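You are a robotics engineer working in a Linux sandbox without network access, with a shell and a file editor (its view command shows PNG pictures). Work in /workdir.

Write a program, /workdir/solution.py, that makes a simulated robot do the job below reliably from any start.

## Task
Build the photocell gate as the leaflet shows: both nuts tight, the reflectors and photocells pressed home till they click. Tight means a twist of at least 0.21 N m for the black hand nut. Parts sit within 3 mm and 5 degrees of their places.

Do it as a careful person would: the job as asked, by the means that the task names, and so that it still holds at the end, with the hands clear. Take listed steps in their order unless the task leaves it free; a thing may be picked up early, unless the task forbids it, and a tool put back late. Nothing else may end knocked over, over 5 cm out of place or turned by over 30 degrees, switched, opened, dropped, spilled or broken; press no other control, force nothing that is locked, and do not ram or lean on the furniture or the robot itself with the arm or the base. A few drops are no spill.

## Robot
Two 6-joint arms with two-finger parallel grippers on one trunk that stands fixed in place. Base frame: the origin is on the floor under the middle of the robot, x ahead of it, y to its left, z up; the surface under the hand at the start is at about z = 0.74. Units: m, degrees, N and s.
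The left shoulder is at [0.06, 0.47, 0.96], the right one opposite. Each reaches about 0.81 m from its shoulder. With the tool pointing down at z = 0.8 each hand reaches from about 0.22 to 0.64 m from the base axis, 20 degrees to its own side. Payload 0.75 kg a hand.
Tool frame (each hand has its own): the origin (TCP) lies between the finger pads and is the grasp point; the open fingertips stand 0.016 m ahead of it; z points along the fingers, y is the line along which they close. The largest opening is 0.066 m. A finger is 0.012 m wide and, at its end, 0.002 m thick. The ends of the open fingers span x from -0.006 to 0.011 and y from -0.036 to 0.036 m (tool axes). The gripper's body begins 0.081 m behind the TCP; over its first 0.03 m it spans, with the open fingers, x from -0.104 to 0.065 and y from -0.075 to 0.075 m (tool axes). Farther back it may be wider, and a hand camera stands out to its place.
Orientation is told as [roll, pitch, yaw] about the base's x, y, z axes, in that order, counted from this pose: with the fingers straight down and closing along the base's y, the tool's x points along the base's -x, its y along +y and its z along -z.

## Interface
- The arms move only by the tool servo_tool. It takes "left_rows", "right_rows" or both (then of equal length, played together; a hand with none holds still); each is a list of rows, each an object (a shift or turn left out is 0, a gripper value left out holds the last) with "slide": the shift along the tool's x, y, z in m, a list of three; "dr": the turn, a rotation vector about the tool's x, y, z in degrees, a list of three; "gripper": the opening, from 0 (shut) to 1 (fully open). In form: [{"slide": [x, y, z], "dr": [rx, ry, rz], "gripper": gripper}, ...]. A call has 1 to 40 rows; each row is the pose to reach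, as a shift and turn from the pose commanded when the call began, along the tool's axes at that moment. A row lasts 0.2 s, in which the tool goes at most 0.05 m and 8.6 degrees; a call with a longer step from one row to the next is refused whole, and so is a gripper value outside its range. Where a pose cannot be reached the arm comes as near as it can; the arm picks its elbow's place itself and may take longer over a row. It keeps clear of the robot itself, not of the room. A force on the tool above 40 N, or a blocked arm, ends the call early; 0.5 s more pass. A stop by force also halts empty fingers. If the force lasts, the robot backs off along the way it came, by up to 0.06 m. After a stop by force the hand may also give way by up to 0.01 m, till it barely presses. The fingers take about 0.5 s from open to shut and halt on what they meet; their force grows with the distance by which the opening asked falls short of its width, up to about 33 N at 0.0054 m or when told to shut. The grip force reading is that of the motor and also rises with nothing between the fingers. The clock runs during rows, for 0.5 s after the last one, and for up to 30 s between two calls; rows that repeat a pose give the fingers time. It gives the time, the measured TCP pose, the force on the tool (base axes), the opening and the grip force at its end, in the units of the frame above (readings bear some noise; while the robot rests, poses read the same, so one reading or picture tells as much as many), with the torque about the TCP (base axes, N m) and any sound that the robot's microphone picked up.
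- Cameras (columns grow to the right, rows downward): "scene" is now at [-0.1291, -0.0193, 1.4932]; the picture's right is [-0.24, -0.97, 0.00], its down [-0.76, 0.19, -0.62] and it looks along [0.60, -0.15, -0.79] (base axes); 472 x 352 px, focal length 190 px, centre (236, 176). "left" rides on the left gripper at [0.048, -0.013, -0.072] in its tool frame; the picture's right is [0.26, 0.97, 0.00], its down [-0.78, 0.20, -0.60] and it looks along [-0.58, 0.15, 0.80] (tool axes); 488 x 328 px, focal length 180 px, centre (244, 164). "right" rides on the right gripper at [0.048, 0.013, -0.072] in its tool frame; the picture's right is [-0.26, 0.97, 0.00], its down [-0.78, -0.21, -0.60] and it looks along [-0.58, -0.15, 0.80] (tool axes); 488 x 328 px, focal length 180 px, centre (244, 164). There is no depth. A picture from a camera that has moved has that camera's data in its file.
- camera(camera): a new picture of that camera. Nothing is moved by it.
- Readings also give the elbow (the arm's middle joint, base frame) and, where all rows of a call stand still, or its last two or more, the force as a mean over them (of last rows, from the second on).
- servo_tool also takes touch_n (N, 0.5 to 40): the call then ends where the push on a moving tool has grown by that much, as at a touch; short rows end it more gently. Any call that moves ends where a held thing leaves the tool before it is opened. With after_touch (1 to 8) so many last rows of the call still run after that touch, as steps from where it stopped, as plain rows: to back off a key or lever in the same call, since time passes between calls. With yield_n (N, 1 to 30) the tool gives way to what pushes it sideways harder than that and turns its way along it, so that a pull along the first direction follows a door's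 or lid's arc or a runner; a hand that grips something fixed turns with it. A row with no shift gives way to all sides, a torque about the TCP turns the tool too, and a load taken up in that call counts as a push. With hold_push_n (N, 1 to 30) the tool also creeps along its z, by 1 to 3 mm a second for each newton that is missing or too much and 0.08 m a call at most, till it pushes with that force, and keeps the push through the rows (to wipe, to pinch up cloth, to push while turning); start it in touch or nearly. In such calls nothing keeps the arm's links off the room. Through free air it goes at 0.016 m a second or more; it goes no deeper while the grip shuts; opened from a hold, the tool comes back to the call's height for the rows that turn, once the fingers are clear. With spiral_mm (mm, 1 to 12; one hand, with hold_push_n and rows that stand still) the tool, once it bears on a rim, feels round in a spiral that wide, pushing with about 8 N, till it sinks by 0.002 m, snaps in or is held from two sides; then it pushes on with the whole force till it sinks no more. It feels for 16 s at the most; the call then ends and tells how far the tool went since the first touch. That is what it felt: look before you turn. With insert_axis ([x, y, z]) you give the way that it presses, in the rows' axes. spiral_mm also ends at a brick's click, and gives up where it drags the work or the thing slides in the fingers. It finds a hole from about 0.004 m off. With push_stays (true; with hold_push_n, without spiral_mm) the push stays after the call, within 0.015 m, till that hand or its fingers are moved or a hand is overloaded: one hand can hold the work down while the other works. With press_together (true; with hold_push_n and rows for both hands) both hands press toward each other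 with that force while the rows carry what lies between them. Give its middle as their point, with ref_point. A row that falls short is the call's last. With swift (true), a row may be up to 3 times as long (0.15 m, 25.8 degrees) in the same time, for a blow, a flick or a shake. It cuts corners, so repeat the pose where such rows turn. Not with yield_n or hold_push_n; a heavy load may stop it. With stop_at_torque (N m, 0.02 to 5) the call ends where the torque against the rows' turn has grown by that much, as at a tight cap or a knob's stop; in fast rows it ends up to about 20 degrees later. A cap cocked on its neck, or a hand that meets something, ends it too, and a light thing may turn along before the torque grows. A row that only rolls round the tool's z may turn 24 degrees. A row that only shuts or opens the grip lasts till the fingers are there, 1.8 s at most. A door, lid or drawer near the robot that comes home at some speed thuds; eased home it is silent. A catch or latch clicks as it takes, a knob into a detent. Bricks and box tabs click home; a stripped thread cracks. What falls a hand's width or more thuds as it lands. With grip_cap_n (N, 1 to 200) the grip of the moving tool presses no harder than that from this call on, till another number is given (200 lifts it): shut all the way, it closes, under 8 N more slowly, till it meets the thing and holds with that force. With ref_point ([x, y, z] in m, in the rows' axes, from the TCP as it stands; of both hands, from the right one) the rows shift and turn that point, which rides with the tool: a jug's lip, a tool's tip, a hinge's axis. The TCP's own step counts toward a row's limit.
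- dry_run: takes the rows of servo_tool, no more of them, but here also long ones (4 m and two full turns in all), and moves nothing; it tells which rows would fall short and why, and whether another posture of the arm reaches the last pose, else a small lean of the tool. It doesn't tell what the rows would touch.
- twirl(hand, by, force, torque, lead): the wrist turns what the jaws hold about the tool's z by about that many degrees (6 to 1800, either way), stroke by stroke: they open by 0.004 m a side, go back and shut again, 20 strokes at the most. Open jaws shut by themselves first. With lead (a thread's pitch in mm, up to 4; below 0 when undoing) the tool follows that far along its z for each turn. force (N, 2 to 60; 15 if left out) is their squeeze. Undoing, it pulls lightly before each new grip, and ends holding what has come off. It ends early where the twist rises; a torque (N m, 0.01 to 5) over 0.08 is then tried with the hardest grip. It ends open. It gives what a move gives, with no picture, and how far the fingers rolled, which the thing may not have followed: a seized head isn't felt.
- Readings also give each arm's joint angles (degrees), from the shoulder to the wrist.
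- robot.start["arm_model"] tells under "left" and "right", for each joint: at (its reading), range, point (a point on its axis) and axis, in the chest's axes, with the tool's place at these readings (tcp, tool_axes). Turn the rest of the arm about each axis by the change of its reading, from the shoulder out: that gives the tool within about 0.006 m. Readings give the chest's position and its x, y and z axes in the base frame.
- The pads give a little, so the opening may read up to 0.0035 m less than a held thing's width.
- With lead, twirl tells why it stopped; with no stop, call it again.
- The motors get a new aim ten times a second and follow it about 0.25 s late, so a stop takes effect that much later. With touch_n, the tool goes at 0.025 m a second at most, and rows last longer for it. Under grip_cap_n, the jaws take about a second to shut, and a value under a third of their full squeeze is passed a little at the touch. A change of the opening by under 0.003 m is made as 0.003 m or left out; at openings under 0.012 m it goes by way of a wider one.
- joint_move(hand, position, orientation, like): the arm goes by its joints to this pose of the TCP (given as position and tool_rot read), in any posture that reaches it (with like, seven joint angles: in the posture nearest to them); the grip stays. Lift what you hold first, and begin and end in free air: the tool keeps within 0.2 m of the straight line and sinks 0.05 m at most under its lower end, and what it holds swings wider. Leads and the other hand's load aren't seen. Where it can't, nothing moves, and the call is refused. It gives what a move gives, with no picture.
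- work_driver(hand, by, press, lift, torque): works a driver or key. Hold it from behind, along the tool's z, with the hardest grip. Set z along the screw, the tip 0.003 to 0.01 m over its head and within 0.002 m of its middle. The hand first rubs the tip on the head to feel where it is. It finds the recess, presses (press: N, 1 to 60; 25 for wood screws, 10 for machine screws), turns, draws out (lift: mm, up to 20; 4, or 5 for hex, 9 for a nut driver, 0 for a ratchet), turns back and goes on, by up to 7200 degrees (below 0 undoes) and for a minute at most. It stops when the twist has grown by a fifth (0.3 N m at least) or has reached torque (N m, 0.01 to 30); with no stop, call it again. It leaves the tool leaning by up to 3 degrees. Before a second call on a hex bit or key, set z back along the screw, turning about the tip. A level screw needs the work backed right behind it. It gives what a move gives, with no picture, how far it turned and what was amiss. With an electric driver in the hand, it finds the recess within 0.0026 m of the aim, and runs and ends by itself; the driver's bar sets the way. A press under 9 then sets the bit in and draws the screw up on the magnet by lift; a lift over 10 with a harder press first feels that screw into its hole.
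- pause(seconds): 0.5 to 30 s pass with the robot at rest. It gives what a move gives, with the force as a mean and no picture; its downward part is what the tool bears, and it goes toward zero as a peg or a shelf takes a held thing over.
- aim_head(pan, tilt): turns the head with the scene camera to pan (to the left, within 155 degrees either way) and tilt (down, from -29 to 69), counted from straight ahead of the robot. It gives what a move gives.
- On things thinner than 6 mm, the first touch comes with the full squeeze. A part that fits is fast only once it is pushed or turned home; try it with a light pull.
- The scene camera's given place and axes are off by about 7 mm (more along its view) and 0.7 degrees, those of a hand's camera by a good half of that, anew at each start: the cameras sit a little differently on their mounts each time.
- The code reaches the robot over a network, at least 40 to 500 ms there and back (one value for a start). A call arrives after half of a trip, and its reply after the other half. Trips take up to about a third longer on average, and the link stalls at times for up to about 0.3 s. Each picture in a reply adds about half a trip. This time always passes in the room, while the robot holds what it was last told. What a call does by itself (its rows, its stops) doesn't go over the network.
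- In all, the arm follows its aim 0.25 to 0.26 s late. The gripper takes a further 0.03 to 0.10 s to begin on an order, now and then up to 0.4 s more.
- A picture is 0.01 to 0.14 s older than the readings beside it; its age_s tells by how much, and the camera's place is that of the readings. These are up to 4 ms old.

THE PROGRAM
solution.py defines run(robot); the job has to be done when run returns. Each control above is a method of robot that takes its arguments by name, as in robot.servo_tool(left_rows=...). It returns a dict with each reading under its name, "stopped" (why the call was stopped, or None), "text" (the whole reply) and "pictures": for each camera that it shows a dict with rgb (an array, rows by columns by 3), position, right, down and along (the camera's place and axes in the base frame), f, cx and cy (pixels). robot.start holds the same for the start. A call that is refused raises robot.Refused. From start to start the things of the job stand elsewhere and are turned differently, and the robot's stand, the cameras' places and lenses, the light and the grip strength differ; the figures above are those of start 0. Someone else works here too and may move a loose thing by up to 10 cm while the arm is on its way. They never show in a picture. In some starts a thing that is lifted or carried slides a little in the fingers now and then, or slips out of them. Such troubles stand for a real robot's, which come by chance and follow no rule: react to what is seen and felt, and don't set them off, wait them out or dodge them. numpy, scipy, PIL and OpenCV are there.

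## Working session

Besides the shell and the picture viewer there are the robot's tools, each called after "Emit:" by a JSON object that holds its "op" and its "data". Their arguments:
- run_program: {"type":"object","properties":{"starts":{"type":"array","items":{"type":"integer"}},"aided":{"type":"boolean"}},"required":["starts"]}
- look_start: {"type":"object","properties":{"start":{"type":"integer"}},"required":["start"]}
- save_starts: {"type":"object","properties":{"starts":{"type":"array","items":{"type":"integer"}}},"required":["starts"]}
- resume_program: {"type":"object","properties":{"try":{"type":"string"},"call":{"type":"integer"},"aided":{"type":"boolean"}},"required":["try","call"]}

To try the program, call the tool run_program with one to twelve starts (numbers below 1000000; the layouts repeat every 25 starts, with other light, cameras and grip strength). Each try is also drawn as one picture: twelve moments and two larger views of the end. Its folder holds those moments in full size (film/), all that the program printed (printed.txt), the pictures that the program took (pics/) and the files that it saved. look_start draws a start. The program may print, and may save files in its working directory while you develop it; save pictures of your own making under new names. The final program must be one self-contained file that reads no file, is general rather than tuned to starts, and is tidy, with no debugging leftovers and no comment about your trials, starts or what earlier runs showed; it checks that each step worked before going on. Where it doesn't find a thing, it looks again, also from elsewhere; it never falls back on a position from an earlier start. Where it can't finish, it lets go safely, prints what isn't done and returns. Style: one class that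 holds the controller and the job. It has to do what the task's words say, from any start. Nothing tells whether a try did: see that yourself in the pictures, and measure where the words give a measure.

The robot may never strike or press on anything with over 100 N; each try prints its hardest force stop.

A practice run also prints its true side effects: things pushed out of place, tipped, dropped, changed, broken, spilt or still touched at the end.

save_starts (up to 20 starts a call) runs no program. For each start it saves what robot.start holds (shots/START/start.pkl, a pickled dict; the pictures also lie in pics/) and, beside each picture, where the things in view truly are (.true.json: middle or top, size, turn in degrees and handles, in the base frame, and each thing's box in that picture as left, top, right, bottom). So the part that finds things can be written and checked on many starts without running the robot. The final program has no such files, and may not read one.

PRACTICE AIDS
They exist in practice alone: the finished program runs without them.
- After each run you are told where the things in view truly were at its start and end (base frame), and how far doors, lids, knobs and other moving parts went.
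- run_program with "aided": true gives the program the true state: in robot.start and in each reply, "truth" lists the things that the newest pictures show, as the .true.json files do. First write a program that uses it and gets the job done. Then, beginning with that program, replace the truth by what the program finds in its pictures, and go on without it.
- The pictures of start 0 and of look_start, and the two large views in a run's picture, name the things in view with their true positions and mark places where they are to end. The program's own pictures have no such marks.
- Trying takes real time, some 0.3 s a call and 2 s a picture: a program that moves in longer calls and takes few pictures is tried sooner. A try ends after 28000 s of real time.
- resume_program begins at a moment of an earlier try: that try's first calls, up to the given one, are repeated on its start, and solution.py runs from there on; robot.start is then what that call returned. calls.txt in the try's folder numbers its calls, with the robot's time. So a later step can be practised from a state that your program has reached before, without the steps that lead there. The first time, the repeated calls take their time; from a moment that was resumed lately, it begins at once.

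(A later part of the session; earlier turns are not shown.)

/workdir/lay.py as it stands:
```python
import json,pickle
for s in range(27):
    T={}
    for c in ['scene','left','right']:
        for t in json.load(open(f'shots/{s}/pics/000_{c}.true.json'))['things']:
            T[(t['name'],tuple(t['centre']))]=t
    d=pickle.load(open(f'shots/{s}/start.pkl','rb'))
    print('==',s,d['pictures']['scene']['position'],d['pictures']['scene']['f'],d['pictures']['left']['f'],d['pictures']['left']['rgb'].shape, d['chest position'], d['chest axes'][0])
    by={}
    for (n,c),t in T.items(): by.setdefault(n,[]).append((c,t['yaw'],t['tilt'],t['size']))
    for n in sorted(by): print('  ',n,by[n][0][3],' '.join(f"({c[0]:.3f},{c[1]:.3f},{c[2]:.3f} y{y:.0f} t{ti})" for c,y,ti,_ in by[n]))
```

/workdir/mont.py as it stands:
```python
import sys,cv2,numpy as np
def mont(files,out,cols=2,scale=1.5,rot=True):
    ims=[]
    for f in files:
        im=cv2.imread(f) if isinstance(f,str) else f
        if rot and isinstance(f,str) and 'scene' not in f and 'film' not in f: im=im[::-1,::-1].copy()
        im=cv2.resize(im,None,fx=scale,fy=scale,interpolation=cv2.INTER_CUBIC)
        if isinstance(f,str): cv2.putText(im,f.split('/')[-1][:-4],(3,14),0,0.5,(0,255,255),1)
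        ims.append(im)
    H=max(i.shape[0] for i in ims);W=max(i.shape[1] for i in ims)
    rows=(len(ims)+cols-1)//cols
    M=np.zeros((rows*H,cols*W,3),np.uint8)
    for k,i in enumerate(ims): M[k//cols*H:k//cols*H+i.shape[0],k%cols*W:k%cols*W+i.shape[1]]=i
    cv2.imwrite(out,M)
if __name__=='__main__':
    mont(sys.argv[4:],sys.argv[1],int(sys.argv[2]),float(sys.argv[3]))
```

```bash
cd /workdir; cat an6.py; cat an8.py; python3 lay.py | head -150
```

```text
from vis0 import *
import an4,pickle,sys
from mont import mont
np.set_printoptions(linewidth=200,suppress=True,precision=2)
DIM=dict(bL=.27,bW=.08,bT=.012,sx=.11,so=.029,sh=.038,si=.019,px=.05,pd=.008,ph=.020,wx=.11,wy=.028,wd=.008,
 gL=.08,gW=.028,gE=.012,gM=.028,gH=.03,gi=.018, cL=.252,cW=.032,cT=.015,cx=.11,cd=.010,cb=.019,cp=.05)
def models(d):
    d=NS(**d)
    base=shape([(box(d.bL,d.bW),0,d.bT,0)]+[(box(d.so,d.so,s*d.sx),d.bT,d.sh,1) for s in(1,-1)]+[(disc(d.pd,s*d.px,n=12),d.bT,d.ph,0) for s in(1,0,-1)],[(box(d.si,d.si,s*d.sx),d.sh) for s in(1,-1)]+[(disc(d.wd,s*d.wx,t*d.wy,n=12),d.bT+0.0005) for s in(1,-1) for t in(1,-1)])
    q=np.array([[d.gW,d.gM],[d.gE,d.gL],[-d.gE,d.gL],[-d.gW,d.gM]])/2
    block=shape([(np.vstack([q,-q]),0,d.gH,0)],[(box(d.gi,d.gi),d.gH)])
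    bar=shape([(box(d.cL,d.cW),0,d.cT,0)],[(disc(d.cd,s*d.cx,n=12),d.cT) for s in(1,-1)]+[(disc(d.cb,s*d.cp),d.cT) for s in(1,0,-1)])
    return {'gate base':base,'guide block':block,'cross bar':bar}
def tpose(t): return pose([t['centre'][0],t['centre'][1],.74],Rz(np.radians(t['yaw'])))
def fitpic(img,C,w,he,objs,M,coarse=True,radii=(8,5,3,2,1.5,1.5)):
    f=180.2;fing=(finger(w),inv(he),0.001)
    def S(C):
        T=[inv(C)@To for n,To in objs]
        return [(M[n],T[k],samples(M[n],T[k],f,[fing]+[(M[m].planes,T[j],0.001) for j,(m,_) in enumerate(objs) if j!=k])) for k,(n,_) in enumerate(objs)]
    if coarse:
        g=cv2.GaussianBlur(np.log(img+10),(0,0),2.);gx=cv2.Sobel(g,cv2.CV_32F,1,0)/8;gy=cv2.Sobel(g,cv2.CV_32F,0,1)/8
        ss=S(C);Q=np.vstack([app(T,sh.P[s.i]) for sh,T,s in ss])[::2];n=np.vstack([s.n for _,_,s in ss])[::2];wt=np.concatenate([s.w for _,_,s in ss])[::2]
        G=np.radians(np.stack(np.meshgrid(np.arange(-8,8.1,.6),np.arange(-8,8.1,.6),np.arange(-4,4.1,1.3)),-1).reshape(-1,3))
        u=proj(f,(Q[None]+np.cross(G[:,None],Q[None])).reshape(-1,3)).reshape(len(G),-1,2).astype(np.float32)
        s=np.linalg.norm(cv2.remap(gx,u,None,1)*n[:,0,None]+cv2.remap(gy,u,None,1)*n[:,1,None],axis=2)
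        C=C@inv(tw(np.r_[0,0,0,G[np.argmax(np.tanh(s/.15)@wt)]]))
    x=np.zeros(6)
    for r in radii:
        H=np.diag(1/np.r_[[0.01]*3,[0.03]*3]**2);b=-H@x;out=[]
        for sh,T,s in S(C):
            if not len(s.i): out.append(None);continue
            d,wt=match(img,s.uv,s.n,r);wt=wt*s.w/(1+(d/(r/3))**2);J=jac(f,app(T,sh.P[s.i]),s.n)
            H+=J.T@(J*wt[:,None])*4;b+=J.T@(wt*d)*4;out.append((s,d,wt,J,T))
        dx=np.linalg.solve(H,b);x+=dx;C=C@inv(tw(dx))
    return C,[o and (o[0],o[1]-o[3]@dx,o[2],o[3],o[4]) for o in out],H
if __name__=='__main__':
    L=[e for e in pickle.load(open('runs/006_start15/log.pkl','rb')) if 'pic' in e]
    HE={h:an4.camT(h,an4.fit(h,[(e['pic']['rgb'].astype(np.float32),.0661) for e in L if e['cam']==h and e['state'][h+'_gripper_width']>.065][:4],FG)[0]) for h in CAM}
    objs=[(t['name'],tpose(t)) for t in pickle.load(open('runs/006_start15/log.pkl','rb'))[1]['truth'] if t['name'] in('gate base','guide block','cross bar')]
    F=[e for e in L if e['tag']!='ramp'];dim=dict(DIM);K=list(dim)
    for e in L:
        h=e['cam'];e['he']=HE[h];e['tool']=pose(e['state'][h+'_position'],campose(e['pic'])[:3,:3]@CAMR[h].T);e['C']=e['tool']@HE[h];e['img']=e['pic']['rgb'].astype(np.float32)
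    for it in range(7):
        M=models(dim);Md=[models({**dim,k:dim[k]+1e-7}) for k in K];n=len(K)+3*len(objs)
        A=np.eye(n)/0.002**2;A[len(K)+2::3,len(K)+2::3]/=50;B=np.zeros(n)
        for k in('bL','bW','sh','gL','gW','gH','cL','cW','cT'): A[K.index(k),K.index(k)]=1/0.0002**2;B[K.index(k)]=(DIM[k]-dim[k])/0.0002**2
        A[len(K):len(K)+3,len(K):len(K)+3]*=1e6
        for e in F:
            h=e['cam'];e['C'],out,H=fitpic(e['img'],e['C'],e['state'][h+'_gripper_width'],HE[h],objs,M,it<2,(8,5,3,2,1.5) if it<3 else (2,1.5));Cx=np.zeros((6,n));e['out']=out
            for k,o in enumerate(out):
                if not o: continue
                s,d,wt,J,T=o;nm=objs[k][0];P=M[nm].P[s.i];Z=np.zeros((len(d),n));a=J[:,:3]@T[:3,:3]
                for j,m in enumerate(Md):
                    if m[nm].P.shape==M[nm].P.shape: Z[:,j]=((m[nm].P[s.i]-P)*a).sum(1)/1e-7
                Z[:,len(K)+3*k:len(K)+3*k+3]=np.c_[a[:,:2],np.cross(P,a)[:,2]]
                A+=Z.T@(Z*wt[:,None])*4;B+=Z.T@(wt*d)*4;Cx+=J.T@(Z*wt[:,None])*4
            A-=Cx.T@np.linalg.solve(H,Cx)
        v=np.linalg.solve(A,B)
        for j,k in enumerate(K): dim[k]+=v[j]
        objs=[(nm,T@pose([*v[len(K)+3*k:len(K)+3*k+2],0],Rz(v[len(K)+3*k+2]))) for k,(nm,T) in enumerate(objs)]
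        print({k:round(float(dim[k])*1e3,2) for k in K})
    ims=[draw(e['img'],[(o[0].uv,(0,0,255)) for o in e['out'] if o],2) for e in F[:1]+F[1::11]]
    mont(ims,'/tmp/m.png',2,1)
    for e in L:
        h=e['cam']
        if e['tag']=='ramp': e['C']=e['tool']@inv(F[0]['tool'])@F[0]['C']
        e['C'],out,H=fitpic(e['img'],e['C'],e['state'][h+'_gripper_width'],HE[h],objs,models(dim),False);e['H']=H
        e['res']=np.median(np.abs(np.concatenate([o[1] for o in out if o])));e.pop('out',0);e.pop('img')
    pickle.dump((L,objs,dim),open('fit15.pkl','wb'))
from vis0 import *
import pickle
from scipy.optimize import least_squares
np.set_printoptions(linewidth=220,suppress=True,precision=2)
L,objs,dim=pickle.load(open('fit15.pkl','rb'))
def grav(h,q):
    q=np.radians(q)*SG[h]
    R1=Ry(q[1]);e=R1@UP;R2=R1@Ry(q[2]);w=e+R2[:,2]*L2;R3=R2@Rz(q[3]);z=(R3@Ry(q[4]))[:,2]
    g=np.array([0,0,-9.81]);pts=[(e*.7,.8),(e+R2[:,2]*.17,.6),(w+z*.08,.75)]
    t2=sum(np.cross(p,m*g)[1] for p,m in pts);t3=sum(np.cross(p-e,m*g)[1] for p,m in pts[1:]);t=np.cross(z*.08,.75*g)
    return np.array([0,t2,t3,t@R2[:,2],t@R3[:,1],0])
names=['o1','o2','o3','o4','o5','o6','c2','c3','c4','c5','bx','by','bz','brx','bry','tx','ty','tz','trx','try','s1','s2','s3','s4','s5','s6']
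def model(h,q,v):
    qq=q+(v[:6]+np.r_[0,v[6:10],0]*grav(h,q))*SG[h]+v[20:26]*q/57.3
    T=pose(*fk(h,qq));T[:3,3]-=SH[h];T=tw(np.r_[v[10:13]*1e-3,np.radians(v[13:15]),0])@T;T[:3,3]+=SH[h]
    return T@tw(np.r_[v[15:18]*1e-3,np.radians(v[18:20]),0])
for h in CAM:
    S=[e for e in L if e['cam']==h and e['tag']=='far']
    Q=[ik(h,e['tool'][:3,3],e['tool'][:3,:3]) for e in S];T=[e['C']@inv(e['he']) for e in S]
    for use in [names[:6]+['bx','by'],names[:10]+['bx','by'],names[:6]+names[10:15],names[:15],names[:6]+names[10:20],names[:20],names]:
        I=[names.index(u) for u in use]
        def res(x):
            v=np.zeros(len(names));v[I]=x
            return np.r_[np.concatenate([untw(inv(model(h,q,v))@t)*np.r_[[1e3]*3,[57.3*3]*3] for q,t in zip(Q,T)]),x*0.1]
        o=least_squares(res,np.zeros(len(I)),loss='soft_l1',f_scale=0.5);r=o.fun[:-len(I)].reshape(-1,6)/[1,1,1,3,3,3]
        print(h,'rms',r.std(0),{u:round(float(a),2) for u,a in zip(use,o.x)})
== 0 [-0.1291 -0.0193  1.4932] 190.3 180.2 (328, 488, 3) [-0.0001, 0.0, 0.9603] [1.0, -0.0002, 0.0]
   barrel photocell [0.025, 0.025, 0.085] (0.253,-0.245,0.783 y68 t0) (0.509,-0.330,0.783 y133 t0) (0.562,-0.318,0.783 y-153 t0)
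   black hand nut [0.03, 0.03, 0.017] (0.634,-0.267,0.748 y-156 t0) (0.455,-0.165,0.748 y-64 t0)
   cross bar [0.252, 0.032, 0.015] (0.610,0.054,0.747 y77 t0)
   gate base [0.27, 0.08, 0.038] (0.470,0.025,0.759 y-90 t0)
   gate post [0.015, 0.015, 0.143] (0.560,0.296,0.816 y-90 t0) (0.560,0.244,0.816 y-90 t0)
   guide block [0.028, 0.08, 0.03] (0.344,0.085,0.755 y110 t0) (0.338,0.197,0.755 y171 t0)
   reflector [0.03, 0.03, 0.014] (0.305,-0.222,0.747 y-148 t0) (0.312,-0.319,0.747 y-96 t0) (0.341,-0.006,0.747 y-111 t0)
== 1 [-0.122  -0.0106  1.5009] 223.7 180.2 (328, 488, 3) [0.0001, 0.0001, 0.96] [1.0, -0.0002, 0.0]
   barrel photocell [0.025, 0.025, 0.085] (0.279,-0.337,0.783 y-83 t0) (0.374,-0.136,0.783 y121 t0) (0.661,-0.349,0.753 y92 t90)
   black hand nut [0.03, 0.03, 0.017] (0.417,-0.077,0.748 y77 t0) (0.632,-0.378,0.748 y-100 t0)
   cross bar [0.252, 0.032, 0.015] (0.621,0.037,0.747 y-82 t0)
   gate base [0.27, 0.08, 0.038] (0.422,0.052,0.759 y20 t0)
   gate post [0.015, 0.015, 0.143] (0.560,0.296,0.816 y-90 t0) (0.560,0.244,0.816 y-90 t0)
   guide block [0.028, 0.08, 0.03] (0.349,0.241,0.755 y87 t0) (0.637,0.348,0.755 y-159 t0)
   reflector [0.03, 0.03, 0.014] (0.712,-0.310,0.747 y20 t0) (0.256,-0.170,0.747 y51 t0) (0.473,-0.307,0.747 y8 t0)
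== 2 [-0.1221  0.0233  1.505 ] 184.3 180.2 (328, 488, 3) [-0.0, -0.0001, 0.9601] [1.0, -0.0002, 0.0]
   barrel photocell [0.025, 0.025, 0.085] (0.377,0.011,0.783 y-43 t0) (0.482,-0.270,0.783 y-94 t0) (0.365,-0.238,0.783 y84 t0)
   black hand nut [0.03, 0.03, 0.017] (0.343,-0.049,0.748 y156 t0) (0.681,-0.196,0.748 y90 t0)
   cross bar [0.252, 0.032, 0.015] (0.598,0.033,0.747 y104 t0)
   gate base [0.27, 0.08, 0.038] (0.470,0.024,0.759 y-90 t0)
   gate post [0.015, 0.015, 0.143] (0.560,0.296,0.816 y-90 t0) (0.560,0.244,0.816 y-90 t0)
   guide block [0.028, 0.08, 0.03] (0.338,0.329,0.755 y141 t0) (0.514,0.445,0.755 y93 t0)
   reflector [0.03, 0.03, 0.014] (0.338,0.101,0.747 y18 t0) (0.511,-0.142,0.747 y-179 t0) (0.547,-0.212,0.747 y118 t0)
== 3 [-0.135   0.0052  1.484 ] 244.8 180.2 (328, 488, 3) [-0.0002, 0.0001, 0.9601] [1.0, -0.0002, 0.0]
   barrel photocell [0.025, 0.025, 0.085] (0.387,-0.217,0.783 y-116 t0) (0.538,-0.043,0.783 y-89 t0) (0.527,-0.251,0.783 y-87 t0)
   black hand nut [0.03, 0.03, 0.017] (0.529,-0.119,0.748 y174 t0) (0.703,-0.182,0.748 y120 t0)
   cross bar [0.252, 0.032, 0.015] (0.610,0.059,0.747 y-81 t0)
   gate base [0.27, 0.08, 0.038] (0.410,0.052,0.759 y-3 t0)
   gate post [0.015, 0.015, 0.143] (0.560,0.296,0.816 y-90 t0) (0.560,0.244,0.816 y-90 t0)
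   guide block [0.028, 0.08, 0.03] (0.262,0.256,0.755 y-24 t0) (0.485,0.165,0.755 y-11 t0)
   reflector [0.03, 0.03, 0.014] (0.445,-0.137,0.747 y144 t0) (0.367,-0.281,0.747 y156 t0) (0.530,-0.301,0.747 y-128 t0)
== 4 [-0.1185 -0.0034  1.5059] 186.6 180.2 (328, 488, 3) [-0.0001, 0.0002, 0.9599] [1.0, -0.0002, 0.0]
   barrel photocell [0.025, 0.025, 0.085] (0.643,-0.338,0.783 y94 t0) (0.431,-0.233,0.783 y164 t0) (0.506,-0.054,0.783 y93 t0)
   black hand nut [0.03, 0.03, 0.017] (0.507,-0.300,0.748 y-89 t0) (0.399,-0.054,0.748 y138 t0)
   cross bar [0.252, 0.032, 0.015] (0.597,0.062,0.747 y74 t0)
   gate base [0.27, 0.08, 0.038] (0.370,0.144,0.759 y23 t0)
   gate post [0.015, 0.015, 0.143] (0.560,0.296,0.816 y-90 t0) (0.560,0.244,0.816 y-90 t0)
   guide block [0.028, 0.08, 0.03] (0.400,0.343,0.755 y163 t0) (0.652,0.340,0.755 y-174 t0)
   reflector [0.03, 0.03, 0.014] (0.488,-0.110,0.747 y-139 t0) (0.460,-0.179,0.747 y-76 t0)
== 5 [-0.1343 -0.0081  1.485 ] 183.7 180.2 (328, 488, 3) [-0.0002, 0.0001, 0.9601] [1.0, -0.0002, 0.0]
   barrel photocell [0.025, 0.025, 0.085] (0.604,-0.030,0.783 y-62 t0) (0.589,0.096,0.783 y71 t0) (0.382,-0.146,0.783 y-151 t0)
   black hand nut [0.03, 0.03, 0.017] (0.292,-0.258,0.748 y-164 t0) (0.465,-0.298,0.748 y61 t0)
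   cross bar [0.252, 0.032, 0.015] (0.376,0.270,0.747 y-26 t0)
   gate base [0.27, 0.08, 0.038] (0.488,0.024,0.759 y-95 t0)
   gate post [0.015, 0.015, 0.143] (0.560,0.296,0.816 y-90 t0) (0.560,0.244,0.816 y-90 t0)
   guide block [0.028, 0.08, 0.03] (0.546,0.395,0.755 y-52 t0) (0.337,-0.026,0.755 y42 t0)
   reflector [0.03, 0.03, 0.014] (0.513,-0.211,0.747 y101 t0) (0.394,-0.229,0.747 y148 t0) (0.575,-0.085,0.747 y-177 t0)
== 6 [-0.1208 -0.0111  1.503 ] 242.7 180.2 (328, 488, 3) [0.0001, 0.0, 0.96] [1.0, -0.0002, 0.0]
   barrel photocell [0.025, 0.025, 0.085] (0.660,-0.344,0.783 y-30 t0) (0.511,-0.122,0.783 y-97 t0) (0.490,-0.366,0.783 y-66 t0)
   black hand nut [0.03, 0.03, 0.017] (0.480,-0.238,0.748 y-80 t0) (0.510,-0.060,0.748 y-141 t0)
   cross bar [0.252, 0.032, 0.015] (0.636,0.030,0.747 y-92 t0)
   gate base [0.27, 0.08, 0.038] (0.361,0.054,0.759 y110 t0)
   gate post [0.015, 0.015, 0.143] (0.560,0.296,0.816 y-90 t0) (0.560,0.244,0.816 y-90 t0)
   guide block [0.028, 0.08, 0.03] (0.453,0.293,0.755 y-152 t0) (0.506,0.152,0.755 y107 t0)
   reflector [0.03, 0.03, 0.014] (0.717,-0.302,0.747 y-51 t0) (0.536,0.078,0.747 y114 t0) (0.413,-0.279,0.747 y-24 t0)
== 7 [-0.1299 -0.0129  1.4906] 209.2 180.2 (328, 488, 3) [0.0, -0.0001, 0.9598] [1.0, -0.0002, 0.0]
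   barrel photocell [0.025, 0.025, 0.085] (0.546,-0.164,0.783 y9 t0) (0.623,-0.225,0.783 y-114 t0) (0.743,-0.183,0.783 y-166 t0)
   black hand nut [0.03, 0.03, 0.017] (0.431,-0.359,0.748 y105 t0) (0.359,-0.198,0.748 y-45 t0)
   cross bar [0.252, 0.032, 0.015] (0.587,0.082,0.747 y-88 t0)
   gate base [0.27, 0.08, 0.038] (0.459,0.075,0.759 y80 t0)
   gate post [0.015, 0.015, 0.143] (0.560,0.296,0.816 y-90 t0) (0.560,0.244,0.816 y-90 t0)
   guide block [0.028, 0.08, 0.03] (0.540,0.377,0.755 y-99 t0) (0.269,0.205,0.755 y-109 t0)
   reflector [0.03, 0.03, 0.014] (0.420,-0.207,0.747 y99 t0) (0.488,-0.265,0.747 y99 t0) (0.289,-0.297,0.747 y69 t0)
== 8 [-0.1342  0.0028  1.4847] 220.9 180.2 (328, 488, 3) [-0.0001, -0.0001, 0.9599] [1.0, 0.0, 0.0]
   barrel photocell [0.025, 0.025, 0.085] (0.382,-0.024,0.783 y112 t0) (0.557,-0.253,0.785 y-104 t2) (0.258,-0.132,0.783 y173 t0)
   black hand nut [0.03, 0.03, 0.017] (0.366,0.086,0.748 y-26 t0) (0.615,-0.379,0.748 y64 t0)
   cross bar [0.252, 0.032, 0.015] (0.586,0.059,0.747 y-87 t0)
   gate base [0.27, 0.08, 0.038] (0.490,0.034,0.759 y-88 t0)
   gate post [0.015, 0.015, 0.143] (0.560,0.296,0.816 y-90 t0) (0.560,0.244,0.816 y-90 t0)
   guide block [0.028, 0.08, 0.03] (0.480,0.356,0.755 y68 t0) (0.664,0.351,0.755 y132 t0)
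   reflector [0.03, 0.03, 0.014] (0.345,-0.207,0.747 y169 t0) (0.322,-0.381,0.747 y-27 t0) (0.412,-0.222,0.747 y-129 t0)
== 9 [-0.1254 -0.0025  1.4951] 241.9 180.2 (328, 488, 3) [-0.0001, -0.0, 0.96] [1.0, 0.0, 0.0]
   barrel photocell [0.025, 0.025, 0.085] (0.443,-0.129,0.783 y73 t0) (0.435,-0.226,0.783 y151 t0) (0.372,-0.271,0.783 y-36 t0)
   black hand nut [0.03, 0.03, 0.017] (0.359,-0.024,0.748 y-33 t0) (0.648,-0.149,0.748 y59 t0)
   cross bar [0.252, 0.032, 0.015] (0.588,0.057,0.747 y-86 t0)
   gate base [0.27, 0.08, 0.038] (0.487,0.061,0.759 y-93 t0)
   gate post [0.015, 0.015, 0.143] (0.560,0.296,0.816 y-90 t0) (0.560,0.244,0.816 y-90 t0)
   guide block [0.028, 0.08, 0.03] (0.424,0.298,0.755 y29 t0) (0.244,0.056,0.755 y-45 t0)
   leaflet [0.42, 0.193, 0.265] (0.766,0.134,0.873 y-92 t0)
   reflector [0.03, 0.03, 0.014] (0.321,-0.332,0.747 y-164 t0) (0.382,-0.121,0.747 y21 t0) (0.363,0.100,0.747 y-72 t0)
== 10 [-0.1286  0.0067  1.4912] 210.1 180.2 (328, 488, 3) [-0.0, -0.0, 0.96] [1.0, -0.0002, 0.0]
   barrel photocell [0.025, 0.025, 0.085] (0.525,0.023,0.783 y-156 t0) (0.658,-0.262,0.783 y0 t0) (0.290,-0.282,0.783 y137 t0)
   black hand nut [0.03, 0.03, 0.017] (0.604,-0.383,0.748 y-178 t0) (0.492,-0.032,0.748 y-95 t0)
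   cross bar [0.252, 0.032, 0.015] (0.413,0.012,0.747 y-98 t0)
   gate base [0.27, 0.08, 0.038] (0.409,0.305,0.759 y-91 t0)
   gate post [0.015, 0.015, 0.143] (0.560,0.296,0.816 y-90 t0) (0.560,0.244,0.816 y-90 t0)
   guide block [0.028, 0.08, 0.03] (0.543,0.404,0.755 y14 t0) (0.611,0.107,0.755 y-137 t0)
   leaflet [0.42, 0.193, 0.265] (0.797,0.045,0.873 y-86 t0)
   reflector [0.03, 0.03, 0.014] (0.747,-0.270,0.747 y-108 t0) (0.535,-0.199,0.747 y86 t0) (0.280,-0.174,0.747 y-18 t0)
== 11 [-0.1352  0.0098  1.4843] 219.8 180.2 (328, 488, 3) [0.0, 0.0, 0.9598] [1.0, -0.0002, 0.0]
   barrel photocell [0.025, 0.025, 0.085] (0.611,-0.140,0.785 y149 t2) (0.421,-0.251,0.783 y-168 t0) (0.552,-0.173,0.783 y76 t0)
   black hand nut [0.03, 0.03, 0.017] (0.376,-0.057,0.748 y-166 t0) (0.492,-0.205,0.748 y-122 t0)
   cross bar [0.252, 0.032, 0.015] (0.591,0.072,0.747 y-98 t0)
   gate base [0.27, 0.08, 0.038] (0.475,0.045,0.759 y-88 t0)
   gate post [0.015, 0.015, 0.143] (0.560,0.296,0.816 y-90 t0) (0.560,0.244,0.816 y-90 t0)
   guide block [0.028, 0.08, 0.03] (0.487,0.239,0.755 y149 t0) (0.344,0.157,0.755 y114 t0)
   reflector [0.03, 0.03, 0.014] (0.534,-0.322,0.747 y129 t0) (0.336,-0.190,0.747 y-48 t0) (0.387,0.054,0.747 y-50 t0)
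== 12 [-0.1191  0.0084  1.5053] 185.5 180.2 (328, 488, 3) [-0.0, 0.0002, 0.9599] [1.0, -0.0002, 0.0]
   barrel photocell [0.025, 0.025, 0.085] (0.459,-0.150,0.783 y-15 t0) (0.294,-0.311,0.783 y-2 t0) (0.642,-0.032,0.783 y-105 t0)
   black hand nut [0.03, 0.03, 0.017] (0.227,-0.122,0.748 y-126 t0) (0.311,-0.114,0.748 y-67 t0)
   cross bar [0.252, 0.032, 0.015] (0.580,0.035,0.747 y-90 t0)
   gate base [0.27, 0.08, 0.038] (0.392,0.091,0.759 y-55 t0)
   gate post [0.015, 0.015, 0.143] (0.560,0.296,0.816 y-90 t0) (0.560,0.244,0.816 y-90 t0)
   guide block [0.028, 0.08, 0.03] (0.629,0.252,0.755 y110 t0) (0.562,0.410,0.755 y97 t0)
   reflector [0.03, 0.03, 0.014] (0.397,-0.089,0.747 y77 t0) (0.635,-0.170,0.747 y-133 t0)
== 13 [-1.2950e-01  1.0000e-03  1.4898e+00] 187.7 180.2 (328, 488, 3) [-0.0001, 0.0001, 0.96] [1.0, -0.0002, 0.0]
   barrel photocell [0.025, 0.025, 0.085] (0.621,-0.156,0.783 y-47 t0) (0.423,-0.285,0.783 y103 t0) (0.395,0.068,0.783 y-124 t0)
   black hand nut [0.03, 0.03, 0.017] (0.644,-0.057,0.748 y-27 t0) (0.495,-0.219,0.748 y-99 t0)
   cross bar [0.252, 0.032, 0.015] (0.578,0.073,0.747 y-90 t0)
   gate base [0.27, 0.08, 0.038] (0.482,-0.007,0.759 y-86 t0)
   gate post [0.015, 0.015, 0.143] (0.560,0.296,0.816 y-90 t0) (0.560,0.244,0.816 y-90 t0)
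   guide block [0.028, 0.08, 0.03] (0.299,0.234,0.755 y145 t0) (0.568,0.392,0.755 y-26 t0)
   reflector [0.03, 0.03, 0.014] (0.550,-0.249,0.747 y110 t0) (0.336,-0.106,0.747 y-74 t0) (0.361,-0.251,0.747 y-85 t0)
== 14 [-0.1233 -0.0066  1.4983] 242.8 180.2 (328, 488, 3) [0.0, 0.0002, 0.96] [1.0, 0.0, 0.0]
   barrel photocell [0.025, 0.025, 0.085] (0.468,-0.152,0.783 y-145 t0) (0.374,-0.083,0.783 y131 t0) (0.471,-0.353,0.783 y157 t0)
   black hand nut [0.03, 0.03, 0.017] (0.388,-0.154,0.748 y-20 t0) (0.550,-0.387,0.748 y50 t0)
   cross bar [0.252, 0.032, 0.015] (0.595,0.053,0.747 y77 t0)
   gate base [0.27, 0.08, 0.038] (0.472,0.033,0.759 y-91 t0)
   gate post [0.015, 0.015, 0.143] (0.560,0.296,0.816 y-90 t0) (0.560,0.244,0.816 y-90 t0)
   guide block [0.028, 0.08, 0.03] (0.347,-0.008,0.755 y-157 t0) (0.471,0.419,0.755 y-72 t0)
   reflector [0.03, 0.03, 0.014] (0.620,-0.212,0.747 y-159 t0) (0.527,-0.143,0.747 y62 t0) (0.679,-0.321,0.747 y-11 t0)
== 15 [-0.1372  0.0099  1.4823] 205.3 180.2 (328, 488, 3) [0.0, 0.0002, 0.96] [1.0, 0.0, 0.0]
   barrel photocell [0.025, 0.025, 0.085] (0.510,-0.243,0.783 y-117 t0) (0.492,-0.317,0.783 y66 t0) (0.449,-0.170,0.783 y32 t0)
   black hand nut [0.03, 0.03, 0.017] (0.489,-0.098,0.748 y78 t0) (0.480,-0.383,0.748 y-103 t0)
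   cross bar [0.252, 0.032, 0.015] (0.527,0.071,0.747 y95 t0)
   gate base [0.27, 0.08, 0.038] (0.331,0.110,0.759 y94 t0)
   gate post [0.015, 0.015, 0.143] (0.560,0.296,0.816 y-90 t0) (0.560,0.244,0.816 y-90 t0)
   guide block [0.028, 0.08, 0.03] (0.425,0.232,0.755 y159 t0) (0.485,0.268,0.755 y-177 t0)
   leaflet [0.42, 0.193, 0.265] (0.760,0.156,0.873 y-88 t0)
   reflector [0.03, 0.03, 0.014] (0.445,-0.040,0.747 y143 t0) (0.605,-0.013,0.747 y-96 t0) (0.674,-0.369,0.747 y-38 t0)
== 16 [-0.1286  0.0117  1.4919] 214.0 180.2 (328, 488, 3) [-0.0001, 0.0, 0.96] [1.0, -0.0002, 0.0]
   barrel photocell [0.025, 0.025, 0.085] (0.496,-0.297,0.783 y-39 t0) (0.661,-0.276,0.783 y118 t0) (0.282,-0.124,0.783 y26 t0)
   black hand nut [0.03, 0.03, 0.017] (0.554,-0.392,0.748 y-92 t0) (0.292,-0.253,0.748 y66 t0)
   cross bar [0.252, 0.032, 0.015] (0.618,0.037,0.747 y-86 t0)
   gate base [0.27, 0.08, 0.038] (0.451,-0.018,0.759 y-96 t0)
   gate post [0.015, 0.015, 0.143] (0.560,0.296,0.816 y-90 t0) (0.560,0.244,0.816 y-90 t0)
   guide block [0.028, 0.08, 0.03] (0.367,0.264,0.755 y71 t0) (0.450,0.356,0.755 y116 t0)
   reflector [0.03, 0.03, 0.014] (0.321,0.031,0.747 y-71 t0) (0.495,-0.205,0.747 y1 t0) (0.389,-0.267,0.747 y53 t0)
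== 17 [-0.1298  0.0151  1.4911] 181.6 180.2 (328, 488, 3) [0.0001, -0.0001, 0.96] [1.0, -0.0002, 0.0]
   barrel photocell [0.025, 0.025, 0.085] (0.778,-0.302,0.783 y-24 t0) (0.674,-0.380,0.783 y150 t0) (0.672,-0.284,0.783 y-150 t0)
   black hand nut [0.03, 0.03, 0.017] (0.529,-0.277,0.748 y-131 t0) (0.582,-0.385,0.748 y-149 t0)
   cross bar [0.252, 0.032, 0.015] (0.636,0.043,0.747 y-74 t0)
   gate base [0.27, 0.08, 0.038] (0.418,-0.085,0.759 y-167 t0)
   gate post [0.015, 0.015, 0.143] (0.610,0.296,0.816 y-90 t0) (0.610,0.244,0.816 y-90 t0)
   guide block [0.028, 0.08, 0.03] (0.485,0.340,0.755 y115 t0) (0.467,0.083,0.755 y60 t0)
   reflector [0.03, 0.03, 0.014] (0.416,-0.272,0.747 y86 t0) (0.580,-0.200,0.747 y17 t0) (0.511,0.178,0.747 y11 t0)
== 18 [-0.1242 -0.0062  1.497 ] 224.8 180.2 (328, 488, 3) [0.0001, -0.0001, 0.96] [1.0, 0.0, 0.0]
   barrel photocell [0.025, 0.025, 0.085] (0.480,-0.246,0.783 y-90 t0) (0.679,-0.185,0.783 y-23 t0) (0.539,-0.206,0.783 y-5 t0)
   black hand nut [0.03, 0.03, 0.017] (0.478,-0.074,0.748 y164 t0) (0.412,-0.233,0.748 y-129 t0)Exception ignored on flushing sys.stdout:
BrokenPipeError: [Errno 32] Broken pipe
```

```bash
cd /workdir; python3 lay.py | tail -n +148; cat solution.py | tail -40; ls runs runs/*; cat mont.py
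```

```text
== 18 [-0.1242 -0.0062  1.497 ] 224.8 180.2 (328, 488, 3) [0.0001, -0.0001, 0.96] [1.0, 0.0, 0.0]
   barrel photocell [0.025, 0.025, 0.085] (0.480,-0.246,0.783 y-90 t0) (0.679,-0.185,0.783 y-23 t0) (0.539,-0.206,0.783 y-5 t0)
   black hand nut [0.03, 0.03, 0.017] (0.478,-0.074,0.748 y164 t0) (0.412,-0.233,0.748 y-129 t0)
   cross bar [0.252, 0.032, 0.015] (0.580,0.035,0.747 y-90 t0)
   gate base [0.27, 0.08, 0.038] (0.374,0.063,0.759 y-152 t0)
   gate post [0.015, 0.015, 0.143] (0.560,0.296,0.816 y-90 t0) (0.560,0.244,0.816 y-90 t0)
   guide block [0.028, 0.08, 0.03] (0.411,0.313,0.755 y39 t0) (0.474,-0.144,0.755 y116 t0)
   leaflet [0.42, 0.193, 0.265] (0.797,0.115,0.873 y-83 t0)
   reflector [0.03, 0.03, 0.014] (0.643,-0.059,0.747 y87 t0) (0.493,-0.393,0.747 y66 t0) (0.484,-0.300,0.747 y-108 t0)
== 19 [-0.1212  0.0048  1.5014] 176.4 180.2 (328, 488, 3) [0.0001, -0.0, 0.96] [1.0, -0.0002, 0.0]
   barrel photocell [0.025, 0.025, 0.085] (0.412,-0.017,0.783 y-102 t0) (0.441,-0.100,0.783 y14 t0) (0.628,-0.172,0.783 y170 t0)
   black hand nut [0.03, 0.03, 0.017] (0.419,-0.327,0.748 y-72 t0) (0.475,-0.231,0.748 y-34 t0)
   cross bar [0.252, 0.032, 0.015] (0.600,0.053,0.747 y-106 t0)
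   gate base [0.27, 0.08, 0.038] (0.391,0.102,0.759 y178 t0)
   gate post [0.015, 0.015, 0.143] (0.560,0.296,0.816 y-90 t0) (0.560,0.244,0.816 y-90 t0)
   guide block [0.028, 0.08, 0.03] (0.399,0.217,0.755 y73 t0) (0.432,0.307,0.755 y-43 t0)
   reflector [0.03, 0.03, 0.014] (0.354,0.013,0.747 y-106 t0) (0.499,-0.343,0.747 y4 t0)
== 20 [-0.1211  0.0151  1.5035] 178.4 180.2 (328, 488, 3) [0.0001, 0.0001, 0.96] [1.0, 0.0, 0.0]
   barrel photocell [0.025, 0.025, 0.085] (0.372,-0.199,0.783 y0 t0) (0.653,-0.230,0.783 y142 t0) (0.611,-0.032,0.783 y150 t0)
   black hand nut [0.03, 0.03, 0.017] (0.526,-0.100,0.748 y166 t0) (0.546,-0.223,0.748 y-50 t0)
   cross bar [0.252, 0.032, 0.015] (0.493,0.091,0.747 y86 t0)
   gate base [0.27, 0.08, 0.038] (0.357,0.027,0.759 y82 t0)
   gate post [0.015, 0.015, 0.143] (0.560,0.296,0.816 y-90 t0) (0.560,0.244,0.816 y-90 t0)
   guide block [0.028, 0.08, 0.03] (0.404,0.247,0.755 y106 t0) (0.384,0.343,0.755 y-90 t0)
   reflector [0.03, 0.03, 0.014] (0.617,-0.393,0.747 y-116 t0) (0.482,-0.311,0.747 y-50 t0) (0.546,-0.396,0.747 y-114 t0)
== 21 [-0.117  -0.009   1.5093] 177.7 180.2 (328, 488, 3) [-0.0, 0.0, 0.9601] [1.0, -0.0002, 0.0]
   barrel photocell [0.025, 0.025, 0.085] (0.624,-0.026,0.783 y118 t0) (0.415,-0.296,0.783 y-154 t0) (0.485,-0.191,0.783 y-13 t0)
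   black hand nut [0.03, 0.03, 0.017] (0.639,-0.273,0.748 y170 t0) (0.507,-0.134,0.748 y-119 t0)
   cross bar [0.252, 0.032, 0.015] (0.344,-0.241,0.747 y80 t0)
   gate base [0.27, 0.08, 0.038] (0.424,0.091,0.759 y-10 t0)
   gate post [0.015, 0.015, 0.143] (0.560,0.296,0.816 y-90 t0) (0.560,0.244,0.816 y-90 t0)
   guide block [0.028, 0.08, 0.03] (0.402,0.278,0.755 y100 t0) (0.393,0.374,0.755 y32 t0)
   leaflet [0.42, 0.193, 0.265] (0.798,-0.033,0.873 y-87 t0)
   reflector [0.03, 0.03, 0.014] (0.458,-0.032,0.747 y139 t0) (0.443,-0.366,0.747 y86 t0) (0.428,-0.171,0.747 y92 t0)
== 22 [-0.1274 -0.0081  1.4929] 241.4 180.2 (328, 488, 3) [0.0, -0.0002, 0.96] [1.0, -0.0002, 0.0]
   barrel photocell [0.025, 0.025, 0.085] (0.324,-0.059,0.783 y154 t0) (0.460,-0.200,0.783 y139 t0) (0.530,-0.258,0.783 y68 t0)
   black hand nut [0.03, 0.03, 0.017] (0.251,-0.162,0.748 y-176 t0) (0.670,-0.314,0.748 y-81 t0)
   cross bar [0.252, 0.032, 0.015] (0.580,0.035,0.747 y-90 t0)
   gate base [0.27, 0.08, 0.038] (0.484,0.057,0.759 y-100 t0)
   gate post [0.015, 0.015, 0.143] (0.560,0.296,0.816 y-90 t0) (0.560,0.244,0.816 y-90 t0)
   guide block [0.028, 0.08, 0.03] (0.634,0.096,0.755 y-13 t0) (0.403,0.337,0.755 y-10 t0)
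   reflector [0.03, 0.03, 0.014] (0.595,-0.381,0.747 y-55 t0) (0.250,-0.012,0.747 y-150 t0) (0.395,-0.358,0.747 y-137 t0)
== 23 [-0.1226 -0.0078  1.4996] 203.9 180.2 (328, 488, 3) [-0.0, -0.0, 0.9601] [1.0, -0.0002, 0.0]
   barrel photocell [0.025, 0.025, 0.085] (0.631,0.112,0.783 y-129 t0) (0.459,-0.262,0.783 y-110 t0) (0.527,-0.220,0.783 y-105 t0)
   black hand nut [0.03, 0.03, 0.017] (0.371,-0.094,0.748 y167 t0) (0.667,-0.164,0.748 y-163 t0)
   cross bar [0.252, 0.032, 0.015] (0.576,0.082,0.747 y-90 t0)
   gate base [0.27, 0.08, 0.038] (0.383,0.113,0.759 y9 t0)
   gate post [0.015, 0.015, 0.143] (0.560,0.296,0.816 y-90 t0) (0.560,0.244,0.816 y-90 t0)
   guide block [0.028, 0.08, 0.03] (0.591,0.411,0.755 y-19 t0) (0.266,0.309,0.755 y-75 t0)
   reflector [0.03, 0.03, 0.014] (0.433,-0.352,0.747 y-37 t0) (0.476,-0.068,0.747 y120 t0) (0.528,-0.158,0.747 y-48 t0)
== 24 [-0.1247  0.0127  1.4973] 206.9 180.2 (328, 488, 3) [0.0001, 0.0002, 0.9602] [1.0, 0.0, 0.0]
   barrel photocell [0.025, 0.025, 0.085] (0.296,-0.206,0.783 y179 t0) (0.535,-0.403,0.783 y18 t0) (0.405,-0.094,0.783 y18 t0)
   black hand nut [0.03, 0.03, 0.017] (0.459,-0.030,0.748 y163 t0) (0.352,-0.206,0.748 y-140 t0)
   cross bar [0.252, 0.032, 0.015] (0.485,0.106,0.747 y-168 t0)
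   gate base [0.27, 0.08, 0.038] (0.374,0.275,0.759 y177 t0)
   gate post [0.015, 0.015, 0.143] (0.560,0.296,0.816 y-90 t0) (0.560,0.244,0.816 y-90 t0)
   guide block [0.028, 0.08, 0.03] (0.399,0.398,0.755 y-28 t0) (0.630,0.307,0.755 y-166 t0)
   reflector [0.03, 0.03, 0.014] (0.491,-0.084,0.747 y162 t0) (0.644,-0.261,0.747 y-104 t0) (0.354,-0.064,0.747 y-87 t0)
== 25 [-0.135   0.0092  1.4844] 216.9 180.2 (328, 488, 3) [0.0001, 0.0, 0.96] [1.0, -0.0002, 0.0]
   barrel photocell [0.025, 0.025, 0.085] (0.253,-0.245,0.783 y68 t0) (0.509,-0.330,0.783 y133 t0) (0.562,-0.318,0.783 y-153 t0)
   black hand nut [0.03, 0.03, 0.017] (0.634,-0.267,0.748 y-156 t0) (0.455,-0.165,0.748 y-64 t0)
   cross bar [0.252, 0.032, 0.015] (0.610,0.054,0.747 y77 t0)
   gate base [0.27, 0.08, 0.038] (0.470,0.025,0.759 y-90 t0)
   gate post [0.015, 0.015, 0.143] (0.560,0.296,0.816 y-90 t0) (0.560,0.244,0.816 y-90 t0)
   guide block [0.028, 0.08, 0.03] (0.344,0.085,0.755 y110 t0) (0.338,0.197,0.755 y171 t0)
   reflector [0.03, 0.03, 0.014] (0.305,-0.222,0.747 y-148 t0) (0.312,-0.319,0.747 y-96 t0) (0.341,-0.006,0.747 y-111 t0)
== 26 [-0.1222 -0.0033  1.4997] 233.9 180.2 (328, 488, 3) [0.0001, 0.0, 0.96] [1.0, -0.0002, 0.0]
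   barrel photocell [0.025, 0.025, 0.085] (0.279,-0.337,0.783 y-83 t0) (0.374,-0.136,0.783 y121 t0) (0.661,-0.349,0.753 y92 t90)
   black hand nut [0.03, 0.03, 0.017] (0.417,-0.077,0.748 y77 t0) (0.632,-0.378,0.748 y-100 t0)
   cross bar [0.252, 0.032, 0.015] (0.621,0.037,0.747 y-82 t0)
   gate base [0.27, 0.08, 0.038] (0.422,0.052,0.759 y20 t0)
   gate post [0.015, 0.015, 0.143] (0.560,0.296,0.816 y-90 t0) (0.560,0.244,0.816 y-90 t0)
   guide block [0.028, 0.08, 0.03] (0.349,0.241,0.755 y87 t0) (0.637,0.348,0.755 y-159 t0)
   reflector [0.03, 0.03, 0.014] (0.712,-0.310,0.747 y20 t0) (0.256,-0.170,0.747 y51 t0) (0.473,-0.307,0.747 y8 t0)
        p0,Rc=s.cmd[h]
        d=Rc.T@(np.array(p)-p0); rv=Rot.from_matrix(Rc.T@R).as_rotvec(degrees=True)
        n=int(max(1,np.ceil(np.linalg.norm(d)/step),np.ceil(np.linalg.norm(rv)/ang)))
        rows=[{'slide':(d*(i+1)/n).tolist(),'dr':(rv*(i+1)/n).tolist()} for i in range(n)]
        if g is not None:
            for r in rows: r['gripper']=g
        rows+=[rows[-1]]*hold
        s.last=s.r.servo_tool(**{h+'_rows':rows},**k)
        s.cmd[h]=(np.array(p,float),R)
        s.rec(h,tag)
        if s.last['stopped']: print(s.last['stopped'])
        return s.last
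    def pic(s,h,tag=''):
        r=s.r.camera(camera=h)
        s.log[-1].update(pic=r['pictures'][h],truth=r.get('truth'),cam=h)
        return r
    def save(s): pickle.dump(s.log,open('log.pkl','wb'))
def run(robot):
    x=X(robot); rng=np.random.default_rng(0)
    x.jm('right',[0.35,-0.35,1.0],[0,0,0])
    x.jm('left',[0.34,0.12,0.87],[0,0,-10])
    x.pic('left')
    q0=ik('left',*x.cmd['left'])
    for k,a in enumerate(list(np.arange(0.2,2.01,0.2))+list(np.arange(1.8,-2.01,-0.2))+list(np.arange(-1.8,1.01,0.2))):
        x.move('left',*fk('left',q0+a*np.array([1,1,-1,1,1,1])),tag='ramp')
        if k%2: x.pic('left')
    x.move('left',*fk('left',q0),tag='mv')
    for k in range(30):
        x.move('left',*fk('left',q0+rng.normal(size=6)*(1.0 if k<15 else 0.4)),tag='rand',hold=k%2*3)
    for k in range(36):
        yaw=rng.uniform(-100,60); R=rpy2R([rng.uniform(-15,15),rng.uniform(-25,25),yaw])
        p=np.array([0.33,0.11+rng.uniform(-0.12,0.14),rng.uniform(0.81,0.93)])+np.r_[rng.uniform(-0.03,0.03,2),0]
        if x.move('left',p,R,tag='far',g=[1,1,0.5,0.25,0][k%5],hold=2): x.pic('left')
    x.move('left',[0.35,0.35,1.0],rpy2R([0,0,0]),g=1)
    x.move('right',[0.3,0.0,0.9],rpy2R([0,-10,40]))
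    for k in range(24):
        yaw=rng.uniform(-20,120); R=Rz(np.radians(60))@Ry(np.radians(rng.uniform(-30,0)))@Rz(np.radians(yaw-60))@R0
        p=np.array([0.32,0.03+rng.uniform(-0.05,0.08),rng.uniform(0.81,0.90)])+np.r_[rng.uniform(-0.03,0.03,2),0]
        if x.move('right',p,R,tag='far',g=[1,1,0.5,0.25,0][k%5],hold=2): x.pic('right')
    x.save()
runs:
002_start1
004_start9
005_start9
006_start15

runs/002_start1:
pics

runs/004_start9:
calls.txt
film
film.png
pics
printed.txt
solution.py

runs/005_start9:
calls.txt
film
film.png
log.pkl
pics
printed.txt
solution.py

runs/006_start15:
calls.txt
film
film.png
log.pkl
pics
printed.txt
solution.py
import sys,cv2,numpy as np
def mont(files,out,cols=2,scale=1.5,rot=True):
    ims=[]
    for f in files:
        im=cv2.imread(f) if isinstance(f,str) else f
        if rot and isinstance(f,str) and 'scene' not in f and 'film' not in f: im=im[::-1,::-1].copy()
        im=cv2.resize(im,None,fx=scale,fy=scale,interpolation=cv2.INTER_CUBIC)
        if isinstance(f,str): cv2.putText(im,f.split('/')[-1][:-4],(3,14),0,0.5,(0,255,255),1)
        ims.append(im)
    H=max(i.shape[0] for i in ims);W=max(i.shape[1] for i in ims)
    rows=(len(ims)+cols-1)//cols
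    M=np.zeros((rows*H,cols*W,3),np.uint8)
    for k,i in enumerate(ims): M[k//cols*H:k//cols*H+i.shape[0],k%cols*W:k%cols*W+i.shape[1]]=i
    cv2.imwrite(out,M)
if __name__=='__main__':
    mont(sys.argv[4:],sys.argv[1],int(sys.argv[2]),float(sys.argv[3]))
```

View /workdir/start0/pics/000_scene.png

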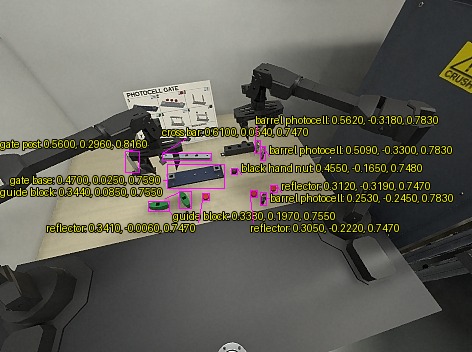

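```bash
cd /workdir; ls runs/005_start9/pics | grep png | tr '\n' ' '; python3 - <<'E'
import pickle,numpy as np
L=pickle.load(open('runs/005_start9/log.pkl','rb'))
for i,e in enumerate(L):
    if 'pic' in e: print(i,e['cam'],e['tag'],np.round(e['state'][e['cam']+'_position'],3) if e['cam']!='scene' else '',e['state'].get(e['cam']+'_tool_rot'),e['state'].get(e['cam']+'_gripper_width'))
E
cat runs/005_start9/calls.txt | head -20
```

```text
000_left.png 000_right.png 000_scene.png 005_left.png 007_left.png 009_left.png 011_left.png 014_left.png 016_left.png 020_left.png 022_left.png 024_left.png 027_left.png 029_left.png 031_left.png 034_left.png 036_left.png 038_left.png 041_left.png 043_left.png 045_right.png 048_right.png 050_right.png 052_right.png 055_right.png 057_right.png 059_right.png 0 left  [0.692 0.199 1.02 ] [-0.8, -49.4, -14.4] 0.0661
1 left  [0.682 0.07  0.966] [0.1, -51.0, -25.2] 0.0661
2 left  [0.678 0.13  0.924] [1.6, -47.7, -16.3] 0.0661
3 left  [0.682 0.2   0.979] [-0.9, -50.7, -9.4] 0.0661
4 left  [0.659 0.052 0.911] [-0.1, -50.9, -24.5] 0.0661
5 left  [0.662 0.119 0.887] [0.6, -49.3, -15.5] 0.0661
6 left  [0.472 0.152 0.839] [-0.4, -2.1, -30.2] 0.0661
7 left  [0.479 0.162 0.816] [-0.2, 20.6, -30.3] 0.0661
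8 left  [0.491 0.063 0.787] [0.3, -3.8, -30.1] 0.0661
9 left  [0.431 0.295 0.804] [-0.9, -0.5, -0.3] 0.0661
10 left  [0.43  0.297 0.803] [0.1, -0.6, -59.2] 0.0661
11 left  [0.4   0.296 0.799] [-0.2, -29.7, -60.5] 0.0661
12 left  [0.362 0.107 0.789] [0.7, -0.1, -30.0] 0.0661
13 left  [0.364 0.095 0.776] [-0.5, -40.8, -29.3] 0.0661
14 left  [ 0.354 -0.017  0.773] [0.7, 0.7, -29.8] 0.0661
15 left  [ 0.364 -0.018  0.772] [0.4, -39.6, -50.0] 0.0661
16 left  [0.298 0.304 0.997] [-0.9, 0.6, -0.5] 0.0661
17 right  [ 0.37  -0.274  0.903] [0.1, -0.1, 0.3] 0.0661
18 right  [ 0.376 -0.268  0.844] [0.4, -0.7, 0.2] 0.0661
19 right  [ 0.327 -0.27   0.834] [-0.6, -19.2, -0.4] 0.0661
20 right  [ 0.323 -0.287  0.816] [0.7, -40.7, 9.5] 0.0661
21 right  [ 0.313 -0.292  0.895] [-0.5, 0.2, 0.4] 0.0661
22 right  [ 0.55  -0.288  0.899] [0.0, 0.7, -0.1] 0.0661
23 right  [ 0.603 -0.203  0.852] [0.2, -20.4, 19.3] 0.0661
1 1.4 s servo_tool
2 3.2 s servo_tool
3 5.2 s servo_tool
4 5.3 s camera
5 6.9 s servo_tool
6 7.0 s camera
7 8.2 s servo_tool
8 8.5 s camera
9 9.9 s servo_tool
10 10.0 s camera
11 11.8 s servo_tool
12 11.9 s camera
13 13.2 s servo_tool
14 13.2 s camera
15 15.7 s servo_tool
16 17.3 s servo_tool
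17 17.4 s camera
18 19.0 s servo_tool
19 19.1 s camera
20 20.8 s servo_tool
```

```bash
cd /workdir; P=runs/005_start9/pics; python3 mont.py /tmp/m.png 2 2 $P/045_right.png $P/048_right.png $P/050_right.png $P/052_right.png; python3 mont.py /tmp/m2.png 2 2 $P/055_right.png $P/057_right.png $P/059_right.png $P/007_left.png
```

```text
(no output)
```

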